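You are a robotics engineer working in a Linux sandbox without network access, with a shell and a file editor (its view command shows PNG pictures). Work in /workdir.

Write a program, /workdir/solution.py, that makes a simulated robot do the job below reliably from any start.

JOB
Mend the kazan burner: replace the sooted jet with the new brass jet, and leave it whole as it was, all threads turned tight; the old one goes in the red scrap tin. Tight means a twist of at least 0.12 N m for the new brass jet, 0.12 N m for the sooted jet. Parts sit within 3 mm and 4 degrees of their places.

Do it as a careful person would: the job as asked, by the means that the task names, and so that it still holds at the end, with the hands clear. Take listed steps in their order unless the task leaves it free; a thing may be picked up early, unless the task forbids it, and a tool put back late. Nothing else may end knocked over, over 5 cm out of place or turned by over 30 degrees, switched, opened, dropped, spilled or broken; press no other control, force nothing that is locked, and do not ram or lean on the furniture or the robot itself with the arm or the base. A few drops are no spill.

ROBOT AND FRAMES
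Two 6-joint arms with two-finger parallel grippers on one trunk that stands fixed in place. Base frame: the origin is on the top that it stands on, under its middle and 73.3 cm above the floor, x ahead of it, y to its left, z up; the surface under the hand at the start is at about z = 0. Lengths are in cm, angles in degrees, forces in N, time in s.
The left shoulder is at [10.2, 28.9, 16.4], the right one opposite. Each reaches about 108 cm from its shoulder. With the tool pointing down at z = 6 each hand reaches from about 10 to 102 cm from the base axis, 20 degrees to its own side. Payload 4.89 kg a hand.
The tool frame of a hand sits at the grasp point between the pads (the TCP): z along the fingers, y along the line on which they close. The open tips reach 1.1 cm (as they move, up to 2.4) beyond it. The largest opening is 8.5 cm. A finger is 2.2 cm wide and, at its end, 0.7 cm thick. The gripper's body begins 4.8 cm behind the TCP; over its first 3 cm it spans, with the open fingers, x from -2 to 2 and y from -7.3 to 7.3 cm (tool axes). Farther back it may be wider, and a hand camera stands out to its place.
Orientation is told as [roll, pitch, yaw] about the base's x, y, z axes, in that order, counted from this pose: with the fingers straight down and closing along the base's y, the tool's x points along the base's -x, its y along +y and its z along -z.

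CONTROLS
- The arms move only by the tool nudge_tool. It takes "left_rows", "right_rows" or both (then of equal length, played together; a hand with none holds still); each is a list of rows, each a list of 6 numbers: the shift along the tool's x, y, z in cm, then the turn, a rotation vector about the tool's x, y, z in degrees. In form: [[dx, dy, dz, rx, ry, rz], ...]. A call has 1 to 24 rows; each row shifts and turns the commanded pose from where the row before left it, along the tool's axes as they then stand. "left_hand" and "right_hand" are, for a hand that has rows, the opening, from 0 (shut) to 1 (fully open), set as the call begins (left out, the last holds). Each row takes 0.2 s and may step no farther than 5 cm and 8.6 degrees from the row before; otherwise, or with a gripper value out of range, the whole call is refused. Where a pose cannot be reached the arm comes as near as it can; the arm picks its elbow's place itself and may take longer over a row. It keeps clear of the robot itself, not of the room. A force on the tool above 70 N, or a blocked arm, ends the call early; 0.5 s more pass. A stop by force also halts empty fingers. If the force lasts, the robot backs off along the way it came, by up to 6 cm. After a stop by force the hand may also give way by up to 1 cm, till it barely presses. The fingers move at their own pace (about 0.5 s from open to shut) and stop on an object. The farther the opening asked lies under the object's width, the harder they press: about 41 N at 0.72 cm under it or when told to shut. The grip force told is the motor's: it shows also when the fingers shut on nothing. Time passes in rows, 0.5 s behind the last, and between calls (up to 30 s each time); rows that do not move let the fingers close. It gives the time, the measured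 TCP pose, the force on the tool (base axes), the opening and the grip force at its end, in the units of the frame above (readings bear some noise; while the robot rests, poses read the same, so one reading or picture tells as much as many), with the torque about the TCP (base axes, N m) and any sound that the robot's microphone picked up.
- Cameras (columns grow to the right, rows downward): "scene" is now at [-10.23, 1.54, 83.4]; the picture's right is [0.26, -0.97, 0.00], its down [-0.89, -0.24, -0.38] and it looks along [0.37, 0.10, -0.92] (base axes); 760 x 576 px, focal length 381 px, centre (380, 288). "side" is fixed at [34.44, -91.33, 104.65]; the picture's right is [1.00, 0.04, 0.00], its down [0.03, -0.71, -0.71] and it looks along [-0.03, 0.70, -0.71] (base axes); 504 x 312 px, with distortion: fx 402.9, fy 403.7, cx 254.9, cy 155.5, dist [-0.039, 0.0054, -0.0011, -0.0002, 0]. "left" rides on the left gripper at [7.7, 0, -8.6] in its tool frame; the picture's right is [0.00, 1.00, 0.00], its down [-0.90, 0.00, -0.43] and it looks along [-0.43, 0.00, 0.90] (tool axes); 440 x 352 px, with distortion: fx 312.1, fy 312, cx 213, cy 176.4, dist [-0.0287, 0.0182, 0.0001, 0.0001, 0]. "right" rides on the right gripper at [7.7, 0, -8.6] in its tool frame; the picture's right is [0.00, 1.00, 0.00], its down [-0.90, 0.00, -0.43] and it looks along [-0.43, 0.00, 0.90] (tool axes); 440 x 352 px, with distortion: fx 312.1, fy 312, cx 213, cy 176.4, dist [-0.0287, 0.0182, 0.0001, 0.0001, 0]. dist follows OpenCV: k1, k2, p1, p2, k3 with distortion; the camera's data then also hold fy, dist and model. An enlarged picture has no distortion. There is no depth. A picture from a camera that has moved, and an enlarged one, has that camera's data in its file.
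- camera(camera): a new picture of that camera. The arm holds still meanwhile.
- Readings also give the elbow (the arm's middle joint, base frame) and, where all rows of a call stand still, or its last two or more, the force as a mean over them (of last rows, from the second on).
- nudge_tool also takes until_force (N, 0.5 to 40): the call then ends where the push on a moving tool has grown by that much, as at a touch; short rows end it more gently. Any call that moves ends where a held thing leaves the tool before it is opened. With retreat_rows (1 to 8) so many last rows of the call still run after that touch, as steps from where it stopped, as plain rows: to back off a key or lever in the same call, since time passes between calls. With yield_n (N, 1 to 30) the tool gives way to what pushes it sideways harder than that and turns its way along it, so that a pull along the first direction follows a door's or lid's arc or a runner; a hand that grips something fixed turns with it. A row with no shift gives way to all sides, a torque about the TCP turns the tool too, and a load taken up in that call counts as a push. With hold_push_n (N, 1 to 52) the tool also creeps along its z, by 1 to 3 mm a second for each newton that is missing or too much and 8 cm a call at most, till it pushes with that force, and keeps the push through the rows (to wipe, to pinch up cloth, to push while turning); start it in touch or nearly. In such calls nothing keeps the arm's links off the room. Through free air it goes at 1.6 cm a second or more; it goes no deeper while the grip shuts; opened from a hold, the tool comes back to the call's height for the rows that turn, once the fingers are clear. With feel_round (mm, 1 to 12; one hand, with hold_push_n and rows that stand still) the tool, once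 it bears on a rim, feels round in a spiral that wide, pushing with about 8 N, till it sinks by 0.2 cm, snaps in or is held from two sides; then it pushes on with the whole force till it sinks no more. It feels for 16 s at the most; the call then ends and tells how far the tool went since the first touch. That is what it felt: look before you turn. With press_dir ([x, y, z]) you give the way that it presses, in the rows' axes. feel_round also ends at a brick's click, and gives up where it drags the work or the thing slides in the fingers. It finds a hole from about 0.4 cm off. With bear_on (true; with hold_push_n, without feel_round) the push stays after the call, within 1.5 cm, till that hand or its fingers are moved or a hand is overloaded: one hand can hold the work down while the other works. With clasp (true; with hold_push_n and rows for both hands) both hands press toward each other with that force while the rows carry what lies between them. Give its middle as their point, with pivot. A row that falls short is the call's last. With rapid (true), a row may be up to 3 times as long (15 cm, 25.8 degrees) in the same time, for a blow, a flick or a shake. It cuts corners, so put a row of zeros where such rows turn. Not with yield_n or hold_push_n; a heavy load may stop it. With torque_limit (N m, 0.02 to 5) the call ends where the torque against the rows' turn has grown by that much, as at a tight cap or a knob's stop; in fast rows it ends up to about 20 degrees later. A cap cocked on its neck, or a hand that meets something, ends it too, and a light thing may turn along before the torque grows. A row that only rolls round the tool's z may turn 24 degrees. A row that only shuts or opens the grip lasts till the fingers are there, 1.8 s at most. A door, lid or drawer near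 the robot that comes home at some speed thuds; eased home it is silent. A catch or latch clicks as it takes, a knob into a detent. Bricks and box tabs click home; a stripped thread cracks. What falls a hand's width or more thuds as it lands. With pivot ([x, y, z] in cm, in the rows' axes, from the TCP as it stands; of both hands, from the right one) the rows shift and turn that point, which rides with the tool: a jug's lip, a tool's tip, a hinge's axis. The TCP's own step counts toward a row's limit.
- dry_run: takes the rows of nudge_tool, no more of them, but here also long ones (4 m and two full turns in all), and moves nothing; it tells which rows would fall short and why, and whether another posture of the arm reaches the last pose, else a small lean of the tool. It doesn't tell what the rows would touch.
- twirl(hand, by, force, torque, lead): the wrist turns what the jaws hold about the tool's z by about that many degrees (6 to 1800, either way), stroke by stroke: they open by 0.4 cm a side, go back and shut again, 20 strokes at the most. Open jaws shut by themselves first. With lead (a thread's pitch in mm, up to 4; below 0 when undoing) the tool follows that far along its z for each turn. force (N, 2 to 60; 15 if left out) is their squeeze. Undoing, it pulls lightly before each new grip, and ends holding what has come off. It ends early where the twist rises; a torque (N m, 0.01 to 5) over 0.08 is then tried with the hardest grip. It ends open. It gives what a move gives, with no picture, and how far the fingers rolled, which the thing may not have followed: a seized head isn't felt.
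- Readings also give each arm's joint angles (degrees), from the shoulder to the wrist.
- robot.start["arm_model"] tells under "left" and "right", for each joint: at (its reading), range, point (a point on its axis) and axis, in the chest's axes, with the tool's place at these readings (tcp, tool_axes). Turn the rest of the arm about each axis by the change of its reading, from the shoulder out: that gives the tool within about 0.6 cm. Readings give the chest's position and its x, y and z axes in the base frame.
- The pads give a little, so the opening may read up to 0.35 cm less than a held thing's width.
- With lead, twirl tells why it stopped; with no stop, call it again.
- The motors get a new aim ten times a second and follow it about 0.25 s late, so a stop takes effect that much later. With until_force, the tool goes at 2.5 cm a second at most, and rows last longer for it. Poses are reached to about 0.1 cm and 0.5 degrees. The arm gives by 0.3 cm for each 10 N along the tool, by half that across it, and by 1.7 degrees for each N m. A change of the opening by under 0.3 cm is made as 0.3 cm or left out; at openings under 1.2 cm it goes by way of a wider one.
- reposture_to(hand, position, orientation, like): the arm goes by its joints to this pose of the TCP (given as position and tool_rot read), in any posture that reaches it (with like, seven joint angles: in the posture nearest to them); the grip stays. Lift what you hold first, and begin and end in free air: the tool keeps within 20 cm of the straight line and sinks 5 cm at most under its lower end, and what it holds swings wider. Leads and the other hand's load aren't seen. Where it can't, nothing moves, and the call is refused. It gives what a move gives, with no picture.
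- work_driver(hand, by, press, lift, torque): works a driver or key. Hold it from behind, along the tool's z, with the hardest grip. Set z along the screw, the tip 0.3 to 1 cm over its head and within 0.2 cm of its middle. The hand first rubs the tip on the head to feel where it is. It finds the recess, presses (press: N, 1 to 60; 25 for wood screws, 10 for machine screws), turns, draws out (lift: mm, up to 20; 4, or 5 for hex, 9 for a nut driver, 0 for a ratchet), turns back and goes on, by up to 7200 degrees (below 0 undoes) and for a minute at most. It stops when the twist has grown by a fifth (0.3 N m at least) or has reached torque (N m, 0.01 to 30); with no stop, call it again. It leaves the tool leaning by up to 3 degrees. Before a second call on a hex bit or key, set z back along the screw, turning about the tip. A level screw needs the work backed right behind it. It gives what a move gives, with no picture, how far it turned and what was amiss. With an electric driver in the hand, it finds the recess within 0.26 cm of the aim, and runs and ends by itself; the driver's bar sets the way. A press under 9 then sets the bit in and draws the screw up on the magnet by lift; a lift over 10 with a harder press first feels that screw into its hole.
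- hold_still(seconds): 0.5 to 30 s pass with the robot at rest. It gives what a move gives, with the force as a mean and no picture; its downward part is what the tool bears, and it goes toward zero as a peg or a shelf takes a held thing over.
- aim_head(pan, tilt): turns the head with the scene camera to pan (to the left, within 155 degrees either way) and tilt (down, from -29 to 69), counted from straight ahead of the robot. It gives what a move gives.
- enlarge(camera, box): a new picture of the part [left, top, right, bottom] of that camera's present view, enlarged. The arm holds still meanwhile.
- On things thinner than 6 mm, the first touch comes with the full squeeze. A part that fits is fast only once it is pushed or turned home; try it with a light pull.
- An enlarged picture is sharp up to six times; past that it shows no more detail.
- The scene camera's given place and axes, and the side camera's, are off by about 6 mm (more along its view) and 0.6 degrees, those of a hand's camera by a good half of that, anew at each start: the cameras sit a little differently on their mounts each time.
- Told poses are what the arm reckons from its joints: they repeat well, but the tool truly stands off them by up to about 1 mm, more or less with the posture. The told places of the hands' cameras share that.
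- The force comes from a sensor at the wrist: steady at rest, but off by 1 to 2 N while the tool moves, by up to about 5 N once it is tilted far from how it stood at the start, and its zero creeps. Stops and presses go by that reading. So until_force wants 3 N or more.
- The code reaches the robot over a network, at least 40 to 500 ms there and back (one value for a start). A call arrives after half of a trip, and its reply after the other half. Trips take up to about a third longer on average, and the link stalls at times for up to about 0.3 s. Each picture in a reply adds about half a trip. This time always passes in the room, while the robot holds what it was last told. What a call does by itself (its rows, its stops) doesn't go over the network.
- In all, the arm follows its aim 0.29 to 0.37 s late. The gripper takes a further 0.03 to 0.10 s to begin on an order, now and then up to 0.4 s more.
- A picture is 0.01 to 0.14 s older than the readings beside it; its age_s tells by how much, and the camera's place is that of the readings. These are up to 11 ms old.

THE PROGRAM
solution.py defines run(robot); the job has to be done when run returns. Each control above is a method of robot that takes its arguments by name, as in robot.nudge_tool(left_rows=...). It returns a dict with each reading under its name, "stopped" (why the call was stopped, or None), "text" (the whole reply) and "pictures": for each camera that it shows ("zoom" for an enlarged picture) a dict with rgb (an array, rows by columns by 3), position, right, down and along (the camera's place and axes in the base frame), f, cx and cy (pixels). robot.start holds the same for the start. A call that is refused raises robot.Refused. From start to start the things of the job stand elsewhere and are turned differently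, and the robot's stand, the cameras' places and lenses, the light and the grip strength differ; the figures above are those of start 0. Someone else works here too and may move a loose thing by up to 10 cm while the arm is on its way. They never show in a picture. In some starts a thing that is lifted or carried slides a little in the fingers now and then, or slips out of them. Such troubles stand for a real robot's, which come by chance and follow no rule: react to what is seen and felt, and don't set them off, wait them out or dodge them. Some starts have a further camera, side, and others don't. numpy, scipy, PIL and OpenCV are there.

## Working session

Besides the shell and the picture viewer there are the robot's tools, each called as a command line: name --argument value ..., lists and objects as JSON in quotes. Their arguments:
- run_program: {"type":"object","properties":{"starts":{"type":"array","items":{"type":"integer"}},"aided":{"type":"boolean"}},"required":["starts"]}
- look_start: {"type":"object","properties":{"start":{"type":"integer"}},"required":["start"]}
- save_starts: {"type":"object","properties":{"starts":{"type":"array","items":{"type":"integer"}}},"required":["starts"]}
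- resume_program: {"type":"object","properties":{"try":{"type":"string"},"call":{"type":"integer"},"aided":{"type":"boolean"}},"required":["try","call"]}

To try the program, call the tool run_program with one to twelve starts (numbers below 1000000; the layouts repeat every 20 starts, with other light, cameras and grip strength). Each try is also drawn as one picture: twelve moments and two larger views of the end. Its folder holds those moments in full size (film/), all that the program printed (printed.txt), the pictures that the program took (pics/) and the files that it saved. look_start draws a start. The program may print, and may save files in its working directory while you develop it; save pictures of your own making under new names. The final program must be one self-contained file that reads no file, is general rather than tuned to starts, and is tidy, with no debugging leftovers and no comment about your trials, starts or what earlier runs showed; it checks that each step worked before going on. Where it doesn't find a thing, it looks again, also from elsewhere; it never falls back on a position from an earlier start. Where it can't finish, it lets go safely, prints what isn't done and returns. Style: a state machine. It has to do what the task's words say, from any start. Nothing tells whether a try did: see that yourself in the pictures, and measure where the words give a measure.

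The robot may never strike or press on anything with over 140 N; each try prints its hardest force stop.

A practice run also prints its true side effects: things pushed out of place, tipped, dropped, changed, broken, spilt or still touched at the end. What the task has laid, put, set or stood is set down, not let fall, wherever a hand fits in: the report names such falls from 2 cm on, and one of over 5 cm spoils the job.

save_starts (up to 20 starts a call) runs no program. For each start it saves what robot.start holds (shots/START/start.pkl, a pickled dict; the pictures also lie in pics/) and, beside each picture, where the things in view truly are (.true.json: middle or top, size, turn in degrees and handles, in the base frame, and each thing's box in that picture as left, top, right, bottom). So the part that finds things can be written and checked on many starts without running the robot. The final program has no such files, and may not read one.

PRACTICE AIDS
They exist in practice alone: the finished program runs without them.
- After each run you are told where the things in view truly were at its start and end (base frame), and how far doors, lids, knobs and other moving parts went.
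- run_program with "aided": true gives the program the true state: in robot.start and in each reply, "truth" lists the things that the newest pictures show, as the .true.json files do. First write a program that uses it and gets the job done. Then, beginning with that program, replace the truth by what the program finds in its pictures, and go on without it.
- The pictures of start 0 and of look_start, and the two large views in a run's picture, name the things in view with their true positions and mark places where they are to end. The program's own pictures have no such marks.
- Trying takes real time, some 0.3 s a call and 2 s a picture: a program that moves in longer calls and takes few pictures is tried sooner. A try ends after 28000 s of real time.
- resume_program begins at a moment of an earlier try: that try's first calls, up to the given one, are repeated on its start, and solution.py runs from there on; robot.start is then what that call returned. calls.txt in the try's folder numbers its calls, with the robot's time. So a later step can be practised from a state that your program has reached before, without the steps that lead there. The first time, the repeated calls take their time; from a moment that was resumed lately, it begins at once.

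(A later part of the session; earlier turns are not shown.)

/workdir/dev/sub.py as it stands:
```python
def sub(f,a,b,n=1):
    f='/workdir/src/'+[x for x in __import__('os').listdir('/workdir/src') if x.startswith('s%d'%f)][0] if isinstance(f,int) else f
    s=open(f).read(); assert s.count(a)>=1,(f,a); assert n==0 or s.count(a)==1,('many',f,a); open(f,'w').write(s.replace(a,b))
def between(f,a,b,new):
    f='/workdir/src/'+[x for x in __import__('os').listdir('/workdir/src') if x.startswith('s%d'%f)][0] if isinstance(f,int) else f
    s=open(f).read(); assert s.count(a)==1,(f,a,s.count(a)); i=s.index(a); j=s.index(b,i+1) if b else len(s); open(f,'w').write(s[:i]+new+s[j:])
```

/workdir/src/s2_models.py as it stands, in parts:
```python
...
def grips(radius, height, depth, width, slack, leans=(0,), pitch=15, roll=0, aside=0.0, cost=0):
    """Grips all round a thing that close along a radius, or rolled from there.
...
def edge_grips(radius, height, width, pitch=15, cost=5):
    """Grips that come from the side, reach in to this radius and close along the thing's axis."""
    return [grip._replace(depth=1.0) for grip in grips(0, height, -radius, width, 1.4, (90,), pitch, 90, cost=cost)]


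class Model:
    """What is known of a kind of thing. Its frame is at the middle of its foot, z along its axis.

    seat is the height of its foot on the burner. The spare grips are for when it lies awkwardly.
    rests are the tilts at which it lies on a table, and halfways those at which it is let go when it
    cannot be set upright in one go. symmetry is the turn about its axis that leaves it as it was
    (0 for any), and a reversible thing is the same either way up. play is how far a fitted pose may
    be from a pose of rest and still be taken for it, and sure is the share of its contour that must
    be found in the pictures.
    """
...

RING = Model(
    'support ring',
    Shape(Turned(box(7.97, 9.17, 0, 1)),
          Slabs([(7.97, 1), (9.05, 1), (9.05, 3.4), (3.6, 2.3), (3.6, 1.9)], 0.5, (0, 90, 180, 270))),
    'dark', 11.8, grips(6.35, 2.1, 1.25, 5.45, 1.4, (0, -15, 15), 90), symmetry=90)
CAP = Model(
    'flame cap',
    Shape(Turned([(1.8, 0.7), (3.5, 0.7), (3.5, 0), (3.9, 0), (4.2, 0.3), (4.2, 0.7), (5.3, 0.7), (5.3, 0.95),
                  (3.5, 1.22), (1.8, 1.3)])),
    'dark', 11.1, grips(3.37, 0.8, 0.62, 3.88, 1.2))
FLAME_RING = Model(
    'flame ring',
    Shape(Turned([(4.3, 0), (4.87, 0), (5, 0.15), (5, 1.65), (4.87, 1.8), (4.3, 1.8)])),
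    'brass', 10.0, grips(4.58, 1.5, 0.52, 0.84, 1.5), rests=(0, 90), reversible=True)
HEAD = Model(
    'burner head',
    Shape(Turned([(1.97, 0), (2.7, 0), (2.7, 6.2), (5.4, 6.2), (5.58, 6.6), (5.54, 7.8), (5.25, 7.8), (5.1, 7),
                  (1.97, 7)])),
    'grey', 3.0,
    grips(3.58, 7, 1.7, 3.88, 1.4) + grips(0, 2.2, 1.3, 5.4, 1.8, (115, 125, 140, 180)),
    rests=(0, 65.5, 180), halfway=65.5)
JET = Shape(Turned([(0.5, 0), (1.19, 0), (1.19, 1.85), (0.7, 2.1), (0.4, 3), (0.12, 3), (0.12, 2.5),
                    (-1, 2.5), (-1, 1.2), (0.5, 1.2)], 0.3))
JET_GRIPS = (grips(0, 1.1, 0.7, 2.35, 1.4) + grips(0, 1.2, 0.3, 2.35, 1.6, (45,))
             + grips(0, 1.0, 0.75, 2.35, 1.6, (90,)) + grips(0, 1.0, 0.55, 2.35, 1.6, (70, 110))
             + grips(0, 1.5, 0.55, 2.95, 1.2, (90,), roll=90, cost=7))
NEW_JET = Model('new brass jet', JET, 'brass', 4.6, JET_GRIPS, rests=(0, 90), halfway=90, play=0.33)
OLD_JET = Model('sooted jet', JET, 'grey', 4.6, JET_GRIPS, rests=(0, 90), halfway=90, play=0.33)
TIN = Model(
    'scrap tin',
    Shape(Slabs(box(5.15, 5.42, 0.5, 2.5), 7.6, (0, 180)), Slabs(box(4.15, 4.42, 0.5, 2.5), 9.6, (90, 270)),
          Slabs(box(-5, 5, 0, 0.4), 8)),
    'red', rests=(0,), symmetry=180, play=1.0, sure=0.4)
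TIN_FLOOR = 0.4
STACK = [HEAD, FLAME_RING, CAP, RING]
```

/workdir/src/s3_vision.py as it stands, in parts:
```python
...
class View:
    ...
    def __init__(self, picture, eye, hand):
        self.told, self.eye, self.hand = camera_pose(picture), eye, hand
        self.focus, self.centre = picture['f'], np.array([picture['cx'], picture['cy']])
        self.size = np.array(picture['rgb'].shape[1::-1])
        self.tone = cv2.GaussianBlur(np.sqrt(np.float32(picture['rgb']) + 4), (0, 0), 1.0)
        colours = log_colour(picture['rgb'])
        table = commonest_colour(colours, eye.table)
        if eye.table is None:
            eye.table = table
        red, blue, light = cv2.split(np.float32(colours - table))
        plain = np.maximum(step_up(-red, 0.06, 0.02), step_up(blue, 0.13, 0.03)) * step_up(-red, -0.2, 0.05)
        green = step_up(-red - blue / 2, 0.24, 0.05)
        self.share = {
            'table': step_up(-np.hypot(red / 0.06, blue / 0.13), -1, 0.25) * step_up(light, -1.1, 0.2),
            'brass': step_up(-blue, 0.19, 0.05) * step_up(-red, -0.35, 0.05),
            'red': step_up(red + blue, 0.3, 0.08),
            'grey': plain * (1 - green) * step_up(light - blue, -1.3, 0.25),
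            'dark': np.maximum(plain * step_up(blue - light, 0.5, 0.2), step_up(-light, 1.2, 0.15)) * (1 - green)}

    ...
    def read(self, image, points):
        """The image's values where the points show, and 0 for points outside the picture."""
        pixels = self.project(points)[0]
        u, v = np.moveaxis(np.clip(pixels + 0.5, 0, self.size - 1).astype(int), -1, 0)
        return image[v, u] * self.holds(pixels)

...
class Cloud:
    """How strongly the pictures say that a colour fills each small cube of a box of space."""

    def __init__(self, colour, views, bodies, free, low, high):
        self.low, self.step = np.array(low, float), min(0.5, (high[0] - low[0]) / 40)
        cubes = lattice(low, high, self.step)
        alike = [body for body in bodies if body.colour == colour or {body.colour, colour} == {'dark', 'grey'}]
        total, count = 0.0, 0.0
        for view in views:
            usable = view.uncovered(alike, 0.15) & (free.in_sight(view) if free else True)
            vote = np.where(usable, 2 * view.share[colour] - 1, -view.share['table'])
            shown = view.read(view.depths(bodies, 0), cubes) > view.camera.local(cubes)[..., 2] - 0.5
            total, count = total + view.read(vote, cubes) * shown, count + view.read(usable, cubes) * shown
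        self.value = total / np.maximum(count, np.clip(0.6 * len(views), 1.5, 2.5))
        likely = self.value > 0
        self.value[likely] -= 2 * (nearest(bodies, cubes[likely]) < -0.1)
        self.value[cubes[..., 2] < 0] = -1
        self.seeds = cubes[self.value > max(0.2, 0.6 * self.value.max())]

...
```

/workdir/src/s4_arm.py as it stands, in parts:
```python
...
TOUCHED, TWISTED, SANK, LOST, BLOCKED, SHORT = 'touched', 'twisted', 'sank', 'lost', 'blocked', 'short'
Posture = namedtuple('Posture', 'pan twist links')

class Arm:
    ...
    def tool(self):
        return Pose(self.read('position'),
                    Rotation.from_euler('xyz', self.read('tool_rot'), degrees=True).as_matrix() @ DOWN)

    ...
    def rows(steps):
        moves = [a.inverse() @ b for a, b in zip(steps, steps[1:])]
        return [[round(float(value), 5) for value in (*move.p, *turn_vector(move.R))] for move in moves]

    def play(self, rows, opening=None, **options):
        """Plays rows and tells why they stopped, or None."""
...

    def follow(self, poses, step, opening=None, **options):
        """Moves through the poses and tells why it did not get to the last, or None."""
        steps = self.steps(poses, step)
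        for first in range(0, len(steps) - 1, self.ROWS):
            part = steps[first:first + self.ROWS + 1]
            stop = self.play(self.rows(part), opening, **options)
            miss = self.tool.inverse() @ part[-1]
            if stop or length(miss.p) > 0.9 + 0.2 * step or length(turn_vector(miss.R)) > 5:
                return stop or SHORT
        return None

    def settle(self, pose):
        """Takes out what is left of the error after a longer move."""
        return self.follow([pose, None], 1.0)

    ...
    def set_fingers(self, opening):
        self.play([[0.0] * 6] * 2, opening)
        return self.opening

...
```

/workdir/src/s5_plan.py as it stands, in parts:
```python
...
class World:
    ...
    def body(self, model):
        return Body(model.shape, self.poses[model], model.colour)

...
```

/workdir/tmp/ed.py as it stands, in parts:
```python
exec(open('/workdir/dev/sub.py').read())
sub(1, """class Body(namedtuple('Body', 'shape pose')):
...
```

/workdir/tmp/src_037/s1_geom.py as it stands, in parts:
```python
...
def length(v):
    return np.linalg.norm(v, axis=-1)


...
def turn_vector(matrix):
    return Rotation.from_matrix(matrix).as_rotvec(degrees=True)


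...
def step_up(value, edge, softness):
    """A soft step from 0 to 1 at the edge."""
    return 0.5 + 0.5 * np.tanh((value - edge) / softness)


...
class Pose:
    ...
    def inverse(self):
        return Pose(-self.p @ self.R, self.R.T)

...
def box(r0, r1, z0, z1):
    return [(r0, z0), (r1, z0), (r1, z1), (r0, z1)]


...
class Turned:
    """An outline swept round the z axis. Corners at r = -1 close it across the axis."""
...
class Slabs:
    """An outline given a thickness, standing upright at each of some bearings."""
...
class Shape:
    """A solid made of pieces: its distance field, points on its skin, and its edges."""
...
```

```bash
cd /workdir && cat dev/sub.py dev/hook.py dev/off.py dev/t4.py dev/t6.py dev/sum.sh tmp/d.py build.sh; ls dev tmp | head -80
```

```text
def sub(f,a,b,n=1):
    f='/workdir/src/'+[x for x in __import__('os').listdir('/workdir/src') if x.startswith('s%d'%f)][0] if isinstance(f,int) else f
    s=open(f).read(); assert s.count(a)>=1,(f,a); assert n==0 or s.count(a)==1,('many',f,a); open(f,'w').write(s.replace(a,b))
def between(f,a,b,new):
    f='/workdir/src/'+[x for x in __import__('os').listdir('/workdir/src') if x.startswith('s%d'%f)][0] if isinstance(f,int) else f
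    s=open(f).read(); assert s.count(a)==1,(f,a,s.count(a)); i=s.index(a); j=s.index(b,i+1) if b else len(s); open(f,'w').write(s[:i]+new+s[j:])

# ---- development hook (not part of the final program)
import pickle, time, traceback
_LOG = open('log.txt', 'w')
_N = [0]
_J = [None]
_TN = {'support ring': 'kazan support ring', 'flame ring': 'brass flame ring', 'scrap tin': 'red scrap tin'}
_TRUTH = {}
def _log(*a): print(*a, file=_LOG, flush=True)
def _v(v): return '(' + ' '.join('%.2f' % x for x in v) + ')'
def _sp(p): return '%s t%.1f y%.0f' % (_v(p.p), p.tilt, p.yaw)
def _st(p): return '%s l%.1f s%.0f' % (_v(p.p), 180 - p.tilt, _J[0].arm.attitude(p)[2])
def _wrap(cls, name, fn):
    old = getattr(cls, name)
    def new(self, *a, **k): return fn(old, self, *a, **k)
    new.__name__ = name
    setattr(cls, name, new)
def _state(old, job):
    t = time.process_time(); r = old(job)
    _log('%5.0f %-11s %-14s %-9s cpu%.1f' % (job.arm.reading['time_s'], old.__name__, job.thing.name if job.thing else '', job.goal or '', time.process_time() - t),
         ('lean %d pick %s place %s' % (job.way.grip.lean, _st(job.way.pick), _sp(job.way.target)) if old.__name__ == 'plan' and job.way else ''),
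         ('w %.2f z %.2f' % (job.arm.opening, job.arm.tool.p[2]) if old.__name__ in ('grasp', 'carry') else ''))
    return r
for _n in STATES if 'STATES' in globals() else [n for n, f in vars(Job).items() if callable(f) and f.__code__.co_argcount == 1 and n not in ('run', 'choose', 'found', 'errand', 'hold_on_stud', 'doubt', 'holding')]:
    _wrap(Job, _n, _state)
def _play(old, arm, rows, *a, **k):
    r = old(arm, rows, *a, **k)
    if r or 'feel_round' in k: _log('        stop', r, _st(arm.tool), 'w', arm.opening, 'F', arm.read('ft_force'), 'Tz', arm.read('torque')[2], arm.reading['stopped'][:60] if r in (BLOCKED, TWISTED) else '')
    if arm.reading.get('sound'): _log('        sound', arm.reading['sound'])
    return r
_wrap(Arm, 'play', _play)
def _follow(old, arm, poses, *a, **k):
    r = old(arm, poses, *a, **k)
    if r == SHORT: _log('        short', _st(arm.tool), 'want', _st([p for p in poses if p is not None][-1]), arm.read('joint angles'))
    return r
_wrap(Arm, 'follow', _follow)
def _twirl(old, arm, **k):
    r = old(arm, **k); _log('        twirl', k, '->', r[:50], arm.reading.get('fingers rolled'), _st(arm.tool), arm.opening); return r
_wrap(Arm, 'twirl', _twirl)
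def _reaches(old, arm, poses):
    r = old(arm, poses)
    if not r: _log('        unreachable', _st(poses[-1]))
    return r
_wrap(Arm, 'reaches', _reaches)
def _shoot(old, cam, *a):
    rob = cam.arm.robot; got = []
    class P:
        def enlarge(s, **k): got.append(rob.enlarge(**k)); return got[0]
    cam.arm.robot = P()
    try: v = old(cam, *a)
    finally: cam.arm.robot = rob
    for t in got[0].get('truth', []): _TRUTH[t['name']] = t
    w = _J[0].world
    v.n = _N[0]; _N[0] += 1
    pickle.dump(dict(got[0]['pictures']['zoom'], tcp=(cam.arm.tool.p, cam.arm.tool.R), w=round(cam.arm.opening, 1), truth=got[0].get('truth'),
                     error=cam.eye.error, shift=cam.eye.shift.copy(), table=cam.eye.table, thing=_J[0].thing and _J[0].thing.name, base=w.base and (w.base.p, w.base.R),
                     poses={m.name: (p.p, p.R) for m, p in w.poses.items()}), open('v%03d.pkl' % v.n, 'wb'))
    return v
_wrap(HandCamera, 'shoot', _shoot)
_FITS = []
def _sightings(old, scout, *a, **k):
    _FITS[:] = old(scout, *a, **k); return list(_FITS)
_wrap(Scout, 'sightings', _sightings)
def _examine(old, scout, model, *a, **k):
    n = _N[0]; _FITS.clear(); r = old(scout, model, *a, **k)
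    t = _TRUTH.get(_TN.get(model.name, model.name)); b = _FITS[0] if _FITS else None
    err = _v(scout.world.body(model).middle - t['centre']) if r and t else ''
    rival = next((s for s in _FITS if s.pose.axis @ b.pose.axis < .9), None)
    _log('        seen v%d-%d' % (n, _N[0] - 1), model.name, r, b and '%s ag %.2f su %.2f' % (_sp(b.pose), b.agreement, b.support), 'err', err, t and 'true t%s' % t['tilt'],
         rival and 'rival t%.0f su %.2f' % (rival.pose.tilt, rival.support) or '')
    return r
_wrap(Scout, 'examine', _examine)
def _cal(old, scout, *a):
    r = old(scout, *a); e = scout.camera.eye.error
    _log('        base', r and _sp(scout.world.base), 'eye', _v(e[:3]), _v(np.degrees(e[3:]))); return r
_wrap(Scout, 'calibrate', _cal)
def _give(old, job, reason):
    _log('give_up', repr(reason), traceback.format_exc()[-900:] if not isinstance(reason, GiveUp) else ''); return old(job, reason)
_wrap(Job, 'give_up', _give)
def run(robot):
    job = _J[0] = Job(robot)
    try: job.run()
    except Exception: _log(traceback.format_exc()); print(traceback.format_exc()[-600:])
    if job.world.free: pickle.dump(vars(job.world.free), open('free.pkl', 'wb'))
import sys,pickle,glob,time
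sys.path.insert(0,'/workdir/dev')
for f in sorted(glob.glob('/workdir/src/s*.py')): exec(compile(open(f).read(),f,'exec'))
import rect as RC
def load(f): return pickle.load(open(f,'rb'))
def mkview(f,eye,w=8.5):
    p=load(f) if isinstance(f,str) else f
    if 'dist' in p and p['dist'] is not None and np.any(p['dist']):
        K=np.array([[p['f'],0,p['cx']],[0,p.get('fy',p['f']),p['cy']],[0,0,1]]); p=dict(p,rgb=cv2.undistort(p['rgb'],K,np.array(p['dist'])))
    v=View(p,eye,Body(hand_shape(p.get('w',w)),Pose(*p['tcp']))); v.rgb=p['rgb']; return v
def draw(v,items,g=.6,s=1,others=()):
    im=cv2.resize((255*(v.rgb[...,::-1]/255.)**g).astype('u1'),None,fx=s,fy=s,interpolation=cv2.INTER_CUBIC)
    for shape,pose in items:
        pts,_,_,c=v.visible_edges(Body(shape,pose),list(others))
        for (a,b),k in zip(v.project(pose.world(pts))[0],c):
            cv2.circle(im,(int(((a+.5)*s-.5)*16),int(((b+.5)*s-.5)*16)),14,(0,255,0) if k else (255,0,255),-1,cv2.LINE_AA,4)
    return im
def grid(ims,cols,mw=1800):
    ims=[i if i.ndim==3 else np.dstack([np.uint8(np.clip(i,0,1)*255)]*3) for i in ims]
    RC.stack([ims[k:k+cols] for k in range(0,len(ims),cols)]); o=cv2.imread('/workdir/tmp/a.png')
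    if o.shape[1]>mw: cv2.imwrite('/workdir/tmp/a.png',cv2.resize(o,None,fx=mw/o.shape[1],fy=mw/o.shape[1],interpolation=cv2.INTER_AREA))
def sp(s):
    p=s.pose if hasattr(s,'pose') else s
    return '%s tilt %.1f yaw %.1f'%(np.round(p.p,2),p.tilt,p.yaw)+(' ag %.2f su %.2f'%s[1:3] if hasattr(s,'pose') else '')
def views(run,ns):
    eye=Eye(); out=[]
    for n in ns:
        p=load('/workdir/runs/%s/v%03d.pkl'%(run,n)); eye.table=p['table']; eye.error=p['error']; eye.shift=p.get('shift',np.zeros(3))
        v=mkview(p,eye); v.d=p; out.append(v)
    return out
TN={'support ring': 'kazan support ring', 'flame ring': 'brass flame ring', 'scrap tin': 'red scrap tin'}
MODELS={m.name:m for m in (RING,CAP,FLAME_RING,HEAD,NEW_JET,OLD_JET,TIN)}
def truth(v,m): return next((t for t in v.d['truth'] or [] if t['name']==TN.get(m.name,m.name)),None)
def world_of(v):
    w=World(); w.base=v.d['base'] and Pose(*v.d['base']); w.poses={MODELS[k]:Pose(*p) for k,p in v.d['poses'].items()}; return w
exec(open('dev/off.py').read())
class Rb: pass
run=sys.argv[1]; n=int(sys.argv[2]); m=MODELS[sys.argv[3]]; goal=sys.argv[4] if len(sys.argv)>4 else TABLE
rb=Rb(); rb.start=load('shots/0/start.pkl')
v=views(run,[n-1,n]); w=world_of(v[-1]); fs=FreeSpace.__new__(FreeSpace); vars(fs).update(load('runs/%s/free.pkl'%run)); w.free=fs
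Arm.reaches=lambda s,p: True
sc=Scout(Arm(rb,"left"),w); c=np.array(truth(v[-1],m)['centre']); s=m.shape.radius
t=time.time(); f=sc.sightings(m,v,c-s-3,c+s+3); print('fit %.1f'%(time.time()-t),sp(f[0]))
w.poses[m]=(w.rests(m,f[0].pose) or [f[0].pose])[0]
for k in range(2):
    t=time.time(); ways=[w for w in [sc.planner.way(m,goal)] if w]; print('plan %.1f'%(time.time()-t),len(ways))
    for y in ways[:3]: print('  cost %.1f lean %d w %.1f/%.1f pick %s %s -> %s'%(y.cost,y.grip.lean,y.grip.opening,y.grip.width,y.pick.p.round(1),sc.arm.attitude(y.pick).round(),sp(y.target)))
    if not ways or ways[0].target.tilt<5: break
    w.poses[m]=ways[0].target
"""t6 RUN name n... : wide search offline"""
exec(open('dev/off.py').read())
run=sys.argv[1]; m=MODELS[sys.argv[2]]; ns=[int(a) for a in sys.argv[3:]]
vs=views(run,ns); w=world_of(vs[-1]); w.poses.pop(m,None)
fs=FreeSpace.__new__(FreeSpace); vars(fs).update(load('runs/%s/free.pkl'%run)); w.free=fs
t=next(t for t in (truth(v,m) for v in vs) if t); c=np.array(t['centre']); print(c,t['tilt'])
sc=Scout.__new__(Scout); sc.world=w
low,high=(*(c[:2]-28),-1),(*(c[:2]+28),19)
t0=time.time(); found=sc.sightings(m,vs,low,high); print(time.time()-t0)
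for s in found: print(sp(s),'odd %.2f'%w.oddness(m,s.pose),np.round(s.pose.world(m.shape.middle)-c,2))
cl=Cloud(m.colour,vs,w.bodies(m),w.free,low,high)
top=cv2.resize(np.float32(cl.value.max(2))[::-1,::-1]*.5+.5,(352,352),interpolation=cv2.INTER_NEAREST)
grid([draw(x,[(m.shape,s.pose) for s in found[:1]],others=w.bodies(m)) for x in vs]+[top]+[x.share[m.colour] for x in vs],len(vs)+1)
#!/bin/bash
# short digest of the logs of a run: only what is not routine
for d in $(ls -d /workdir/runs/$1_start* | sort -t t -k4 -n); do echo "== $(basename $d) $(tail -1 $d/log.txt | cut -c1-40) plans $(grep -c ' plan ' $d/log.txt)"; grep -n -E "SLID|DROP|lost|blocked|short|False|divert|search|drag|Traceback|Error|sound|give_up|escape" $d/log.txt | sed 's/  */ /g' | awk '{k=$2 $3; if (k!=p) print; p=k}' | head -${3:-14} | cut -c1-${2:-110}; done
exec(open('dev/off.py').read())
for m in (RING,CAP,FLAME_RING,HEAD,NEW_JET):
    seen=set()
    for g in [*m.grips,*m.spare_grips]:
        key=(g.lean,g.width,g.depth)
        if key in seen: continue
        seen.add(key); L=g.tool.local(m.shape.skin)
        def gap(w): return hand_shape(round(w,2)).distance(L).min()
        z=g.tool.world(hand_shape(g.opening).skin)[:,2]
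        pad=L[(np.abs(L[:,0])<1.1)&(L[:,2]<tip_reach(g.width))&(L[:,2]>-1.7)&(np.abs(L[:,1])<g.width/2+.25)]
        print('%-13s lean %3d w %.2f open gap %.2f shut gap %.2f  span %.2f..%.2f  z %.2f..%.2f'%(m.name,g.lean,g.width,gap(g.opening),gap(g.width),pad[:,1].min(),pad[:,1].max(),z.min(),z.max()))
#!/bin/bash
# build.sh [dev files...]: the program, with development files appended if any are named
cd /workdir; cat src/s*.py > solution.py; for f in "$@"; do cat dev/$f.py >> solution.py; done; python3 -m py_compile solution.py
dev:
e1.py
e10.py
e11.py
e12.py
e13.py
e14.py
e15.py
e2.py
e3.py
e4.py
e5.py
e6.py
e7.py
e8.py
e9.py
hook.py
lib0.py
mkresume.py
mont.py
off.py
pr.sh
prof.py
reach.py
rect.py
stat.py
sub.py
sum.sh
t1.py
t2.py
t3.py
t4.py
t5.py
t6.py
x_feel.py
x_map.py

tmp:
a.png
a.py
all0.png
all1.png
b.png
d.py
ed.py
src_037
```

```bash
cd /workdir && mkdir -p edits && cat > edits/a1.py <<'EOF'
exec(open('/workdir/dev/sub.py').read())
between(2, "\nRING = Model(", None, '''
RING = Model(
    'support ring',
    Shape(Turned(box(7.97, 9.17, 0, 1)),
          Slabs([(7.97, 1), (9.05, 1), (9.05, 3.4), (3.6, 2.3), (3.6, 1.9)], 0.5, (0, 90, 180, 270))),
    'dark', 11.8,
    grips(6.35, 2.1, 1.25, 5.45, 1.4, (0, -15, 15), 90),
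    grips(6.35, 2.1, 0.95, 5.45, 1.4, both_ways(35, 55, 75), 90)
    + grips(6.35, 2.1, 0.7, 5.45, 1.4, both_ways(110, 125, 150) + (180,), 90, aside=0.5)
    + [grip for k, grip in enumerate(edge_grips(7.2, 0.5, 1.0)) if k // 2 % 6 in (2, 3, 4)],
    symmetry=90)
CAP = Model(
    'flame cap',
    Shape(Turned([(1.8, 0.7), (3.5, 0.7), (3.5, 0), (3.9, 0), (4.2, 0.3), (4.2, 0.7), (5.3, 0.7), (5.3, 0.95),
                  (3.5, 1.22), (1.8, 1.3)])),
    'dark', 11.1,
    grips(3.37, 0.8, 0.62, 3.88, 1.2),
    grips(3.37, 0.8, 0.45, 3.85, 1.2, both_ways(25, 50), aside=0.65)
    + grips(3.37, 0.8, 0.3, 3.75, 1.2, both_ways(125, 150) + (180,), aside=0.85) + edge_grips(4.4, 0.88, 0.35))
FLAME_RING = Model(
    'flame ring',
    Shape(Turned([(4.3, 0), (4.87, 0), (5, 0.15), (5, 1.65), (4.87, 1.8), (4.3, 1.8)])),
    'brass', 10.0,
    grips(4.58, 1.5, 0.52, 0.84, 1.5),
    grips(4.58, 1.2, 0.55, 0.84, 1.5, both_ways(25, 50), aside=0.5) + edge_grips(3.9, 0.9, 1.8),
    rests=(0, 90), halfways=(25, 55), reversible=True)
HEAD = Model(
    'burner head',
    Shape(Turned([(1.97, 0), (2.7, 0), (2.7, 6.2), (5.4, 6.2), (5.58, 6.6), (5.54, 7.8), (5.25, 7.8), (5.1, 7),
                  (1.97, 7)])),
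    'grey', 3.0,
    grips(3.58, 7, 2.05, 3.88, 1.4),
    grips(3.58, 7, 1.0, 3.88, 1.4, both_ways(25), aside=0.4)
    + grips(0, 2.2, 1.3, 5.4, 1.8, (90, 115, 140, 160, 180)) + edge_grips(3.6, 7, 1.6),
    rests=(0, 65.5, 180), halfways=(65.5, 180))
JET = Shape(Turned([(0.5, 0), (1.19, 0), (1.19, 1.85), (0.7, 2.1), (0.4, 3), (0.12, 3), (0.12, 2.5),
                    (-1, 2.5), (-1, 1.2), (0.5, 1.2)], 0.3))
JET_GRIPS = (grips(0, 1.1, 0.7, 2.35, 1.4) + grips(0, 1.2, 0.3, 2.35, 1.6, (45,))
             + grips(0, 1.0, 0.75, 2.35, 1.6, (90,)) + grips(0, 1.0, 0.55, 2.35, 1.6, (70, 110, 130)))
JET_SPARE_GRIPS = (grips(0, 1.1, 0.4, 2.35, 1.4, (22, 150))
                   + grips(0, 1.5, 0.55, 2.95, 1.2, (90,), roll=90, cost=7))
NEW_JET, OLD_JET = (
    Model(name, JET, colour, 4.6, JET_GRIPS, JET_SPARE_GRIPS, rests=(0, 90, 125), halfways=(90,), play=0.33)
    for name, colour in (('new brass jet', 'brass'), ('sooted jet', 'sooty')))
TIN = Model(
    'scrap tin',
    Shape(Slabs(box(5.15, 5.42, 0.5, 2.5), 7.6, (0, 180)), Slabs(box(4.15, 4.42, 0.5, 2.5), 9.6, (90, 270)),
          Slabs(box(-5, 5, 0, 0.4), 8)),
    'red', rests=(0,), symmetry=180, play=1.0, sure=0.4)
TIN_FLOOR = 0.4
STACK = [HEAD, FLAME_RING, CAP, RING]
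''')
sub(2, '''class Model:
    """What is known''', '''def both_ways(*leans):
    return (*leans, *(-lean for lean in leans))


class Model:
    """What is known''')
# s3
sub(3, '''        self.share = {
            'table\'''', '''        grey = plain * (1 - green) * step_up(light - blue, -1.3, 0.25)
        self.share = {
            'table\'''')
sub(3, """            'grey': plain * (1 - green) * step_up(light - blue, -1.3, 0.25),
""", """            'grey': grey,
            'sooty': grey * step_up(-light, -0.2, 0.08),
""")
sub(3, "body.colour == colour or {body.colour, colour} == {'dark', 'grey'}]",
       "body.colour == colour or {body.colour, colour} <= self.DULL]")
sub(3, '''each small cube of a box of space."""
''', '''each small cube of a box of space."""
    DULL = {'dark', 'grey', 'sooty'}
''')
# s4
sub(4, "Posture = namedtuple(", "STILL = [0.0] * 6\nPosture = namedtuple(")
between(4, "    def follow(self, poses", "    def settle(", '''    def is_at(self, pose):
        miss = self.tool.inverse() @ pose
        return length(miss.p) < 1.2 and length(turn_vector(miss.R)) < 5

    def follow(self, poses, step, opening=None, **options):
        """Moves through the poses and tells why it did not get to the last, or None."""
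        steps = self.steps(poses, step)
        for first in range(0, len(steps) - 1, self.ROWS):
            part = steps[first:first + self.ROWS + 1]
            stop = self.play(self.rows(part), opening, **options)
            if stop is None and not self.is_at(part[-1]):
                stop = self.play([STILL])
            if stop or not self.is_at(part[-1]):
                return stop or SHORT
        return None

''')
sub(4, "[[0.0] * 6] * 2", "[STILL] * 2", 0)
EOF
python3 edits/a1.py && python3 tmp/d.py
```

```text
support ring  lean   0 w 5.45 open gap 0.64 shut gap -0.10  span -2.75..2.82  z 1.22..32.86
support ring  lean  15 w 5.45 open gap 0.61 shut gap -0.10  span -2.75..2.82  z 0.96..33.00
support ring  lean  35 w 5.45 open gap 0.61 shut gap -0.06  span -2.75..2.82  z 0.99..30.18
support ring  lean  55 w 5.45 open gap 0.28 shut gap -0.10  span -2.75..2.82  z 0.86..23.68
support ring  lean  75 w 5.45 open gap -0.75 shut gap -0.71  span -2.75..2.82  z -0.65..14.58
support ring  lean 110 w 5.45 open gap -1.10 shut gap -1.10  span -2.75..2.82  z -13.40..7.10
support ring  lean 125 w 5.45 open gap 0.06 shut gap -0.13  span -2.75..2.82  z -20.03..3.37
support ring  lean 150 w 5.45 open gap 0.60 shut gap -0.10  span -2.75..2.82  z -27.56..2.69
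support ring  lean 180 w 5.45 open gap 0.60 shut gap -0.10  span -2.75..2.82  z -29.21..2.43
support ring  lean  90 w 1.00 open gap 0.70 shut gap 0.00  span -0.50..0.50  z -6.40..7.40
flame cap     lean   0 w 3.88 open gap 0.45 shut gap 0.00  span -1.83..1.93  z 0.37..32.44
flame cap     lean  25 w 3.85 open gap -0.05 shut gap -0.20  span -2.14..1.93  z 0.36..31.86
flame cap     lean  50 w 3.85 open gap 0.19 shut gap 0.00  span -1.83..1.93  z 0.28..25.27
flame cap     lean 125 w 3.75 open gap 0.55 shut gap -0.05  span -1.64..1.93  z -22.01..1.40
flame cap     lean 150 w 3.75 open gap 0.55 shut gap -0.05  span -1.64..1.93  z -29.62..1.02
flame cap     lean 180 w 3.75 open gap 0.41 shut gap -0.05  span -1.83..1.93  z -31.18..0.91
flame cap     lean  90 w 0.35 open gap 0.36 shut gap 0.00  span -0.17..0.18  z -6.02..7.78
flame ring    lean   0 w 0.84 open gap 0.69 shut gap 0.00  span -0.39..0.42  z 1.03..33.42
flame ring    lean  25 w 0.84 open gap 0.53 shut gap -0.10  span -0.53..0.42  z 0.50..32.26
flame ring    lean  50 w 0.84 open gap 0.48 shut gap -0.10  span -0.53..0.42  z 0.42..25.60
flame ring    lean  90 w 1.80 open gap 0.70 shut gap 0.00  span -0.90..0.90  z -6.00..7.80
burner head   lean   0 w 3.88 open gap 0.56 shut gap -0.05  span -1.85..2.00  z 5.18..37.21
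burner head   lean  25 w 3.88 open gap 0.15 shut gap -0.20  span -2.14..2.00  z 6.01..37.45
burner head   lean  90 w 5.40 open gap 0.90 shut gap 0.00  span -2.69..2.70  z -3.10..12.10
burner head   lean 115 w 5.40 open gap 0.90 shut gap 0.00  span -2.69..2.70  z -14.95..6.69
burner head   lean 140 w 5.40 open gap 0.90 shut gap 0.00  span -2.69..2.70  z -24.29..3.52
burner head   lean 160 w 5.40 open gap 0.90 shut gap 0.00  span -2.69..2.70  z -28.24..3.32
burner head   lean 180 w 5.40 open gap 0.90 shut gap 0.00  span -2.69..2.70  z -28.52..3.00
burner head   lean  90 w 1.60 open gap 0.70 shut gap 0.00  span -0.80..0.80  z 0.10..13.90
new brass jet lean   0 w 2.35 open gap 0.70 shut gap 0.00  span -1.18..1.19  z 0.51..32.78
new brass jet lean  45 w 2.35 open gap 0.80 shut gap 0.00  span -1.18..1.19  z 0.30..27.14
new brass jet lean  90 w 2.35 open gap 0.80 shut gap 0.00  span -1.18..1.19  z -4.30..10.90
new brass jet lean  70 w 2.35 open gap 0.80 shut gap 0.00  span -1.18..1.19  z -0.58..16.21
new brass jet lean 110 w 2.35 open gap 0.80 shut gap 0.00  span -1.18..1.19  z -14.21..6.29
new brass jet lean 130 w 2.35 open gap 0.80 shut gap 0.00  span -1.18..1.19  z -22.99..2.11
new brass jet lean  22 w 2.35 open gap 0.70 shut gap 0.00  span -1.18..1.19  z 0.42..32.48
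new brass jet lean 150 w 2.35 open gap 0.70 shut gap 0.00  span -1.18..1.19  z -28.90..1.90
new brass jet lean  90 w 2.95 open gap 0.60 shut gap -0.05  span -1.50..1.50  z -5.40..8.40
```

```bash
cd /workdir && cat > edits/a2.py <<'EOF'
exec(open('/workdir/dev/sub.py').read())
sub(2, "both_ways(35, 55, 75)", "both_ways(35, 55)")
sub(2, "both_ways(110, 125, 150)", "both_ways(127, 150)")
sub(2, """    grips(3.37, 0.8, 0.45, 3.85, 1.2, both_ways(25, 50), aside=0.65)
""", """    grips(3.37, 0.8, 0.45, 3.88, 1.2, both_ways(22), aside=0.3)
    + grips(3.37, 0.8, 0.45, 3.85, 1.2, both_ways(50), aside=0.65)
""")
EOF
python3 edits/a2.py && python3 tmp/d.py | head -14
```

```text
support ring  lean   0 w 5.45 open gap 0.64 shut gap -0.10  span -2.75..2.82  z 1.22..32.86
support ring  lean  15 w 5.45 open gap 0.61 shut gap -0.10  span -2.75..2.82  z 0.96..33.00
support ring  lean  35 w 5.45 open gap 0.61 shut gap -0.06  span -2.75..2.82  z 0.99..30.18
support ring  lean  55 w 5.45 open gap 0.28 shut gap -0.10  span -2.75..2.82  z 0.86..23.68
support ring  lean 127 w 5.45 open gap 0.07 shut gap -0.10  span -2.75..2.82  z -20.81..2.86
support ring  lean 150 w 5.45 open gap 0.60 shut gap -0.10  span -2.75..2.82  z -27.56..2.69
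support ring  lean 180 w 5.45 open gap 0.60 shut gap -0.10  span -2.75..2.82  z -29.21..2.43
support ring  lean  90 w 1.00 open gap 0.70 shut gap 0.00  span -0.50..0.50  z -6.40..7.40
flame cap     lean   0 w 3.88 open gap 0.45 shut gap 0.00  span -1.83..1.93  z 0.37..32.44
flame cap     lean  22 w 3.88 open gap 0.21 shut gap -0.05  span -2.14..1.93  z 0.26..32.13
flame cap     lean  50 w 3.85 open gap 0.19 shut gap 0.00  span -1.83..1.93  z 0.28..25.27
flame cap     lean 125 w 3.75 open gap 0.55 shut gap -0.05  span -1.64..1.93  z -22.01..1.40
flame cap     lean 150 w 3.75 open gap 0.55 shut gap -0.05  span -1.64..1.93  z -29.62..1.02
flame cap     lean 180 w 3.75 open gap 0.41 shut gap -0.05  span -1.83..1.93  z -31.18..0.91
```

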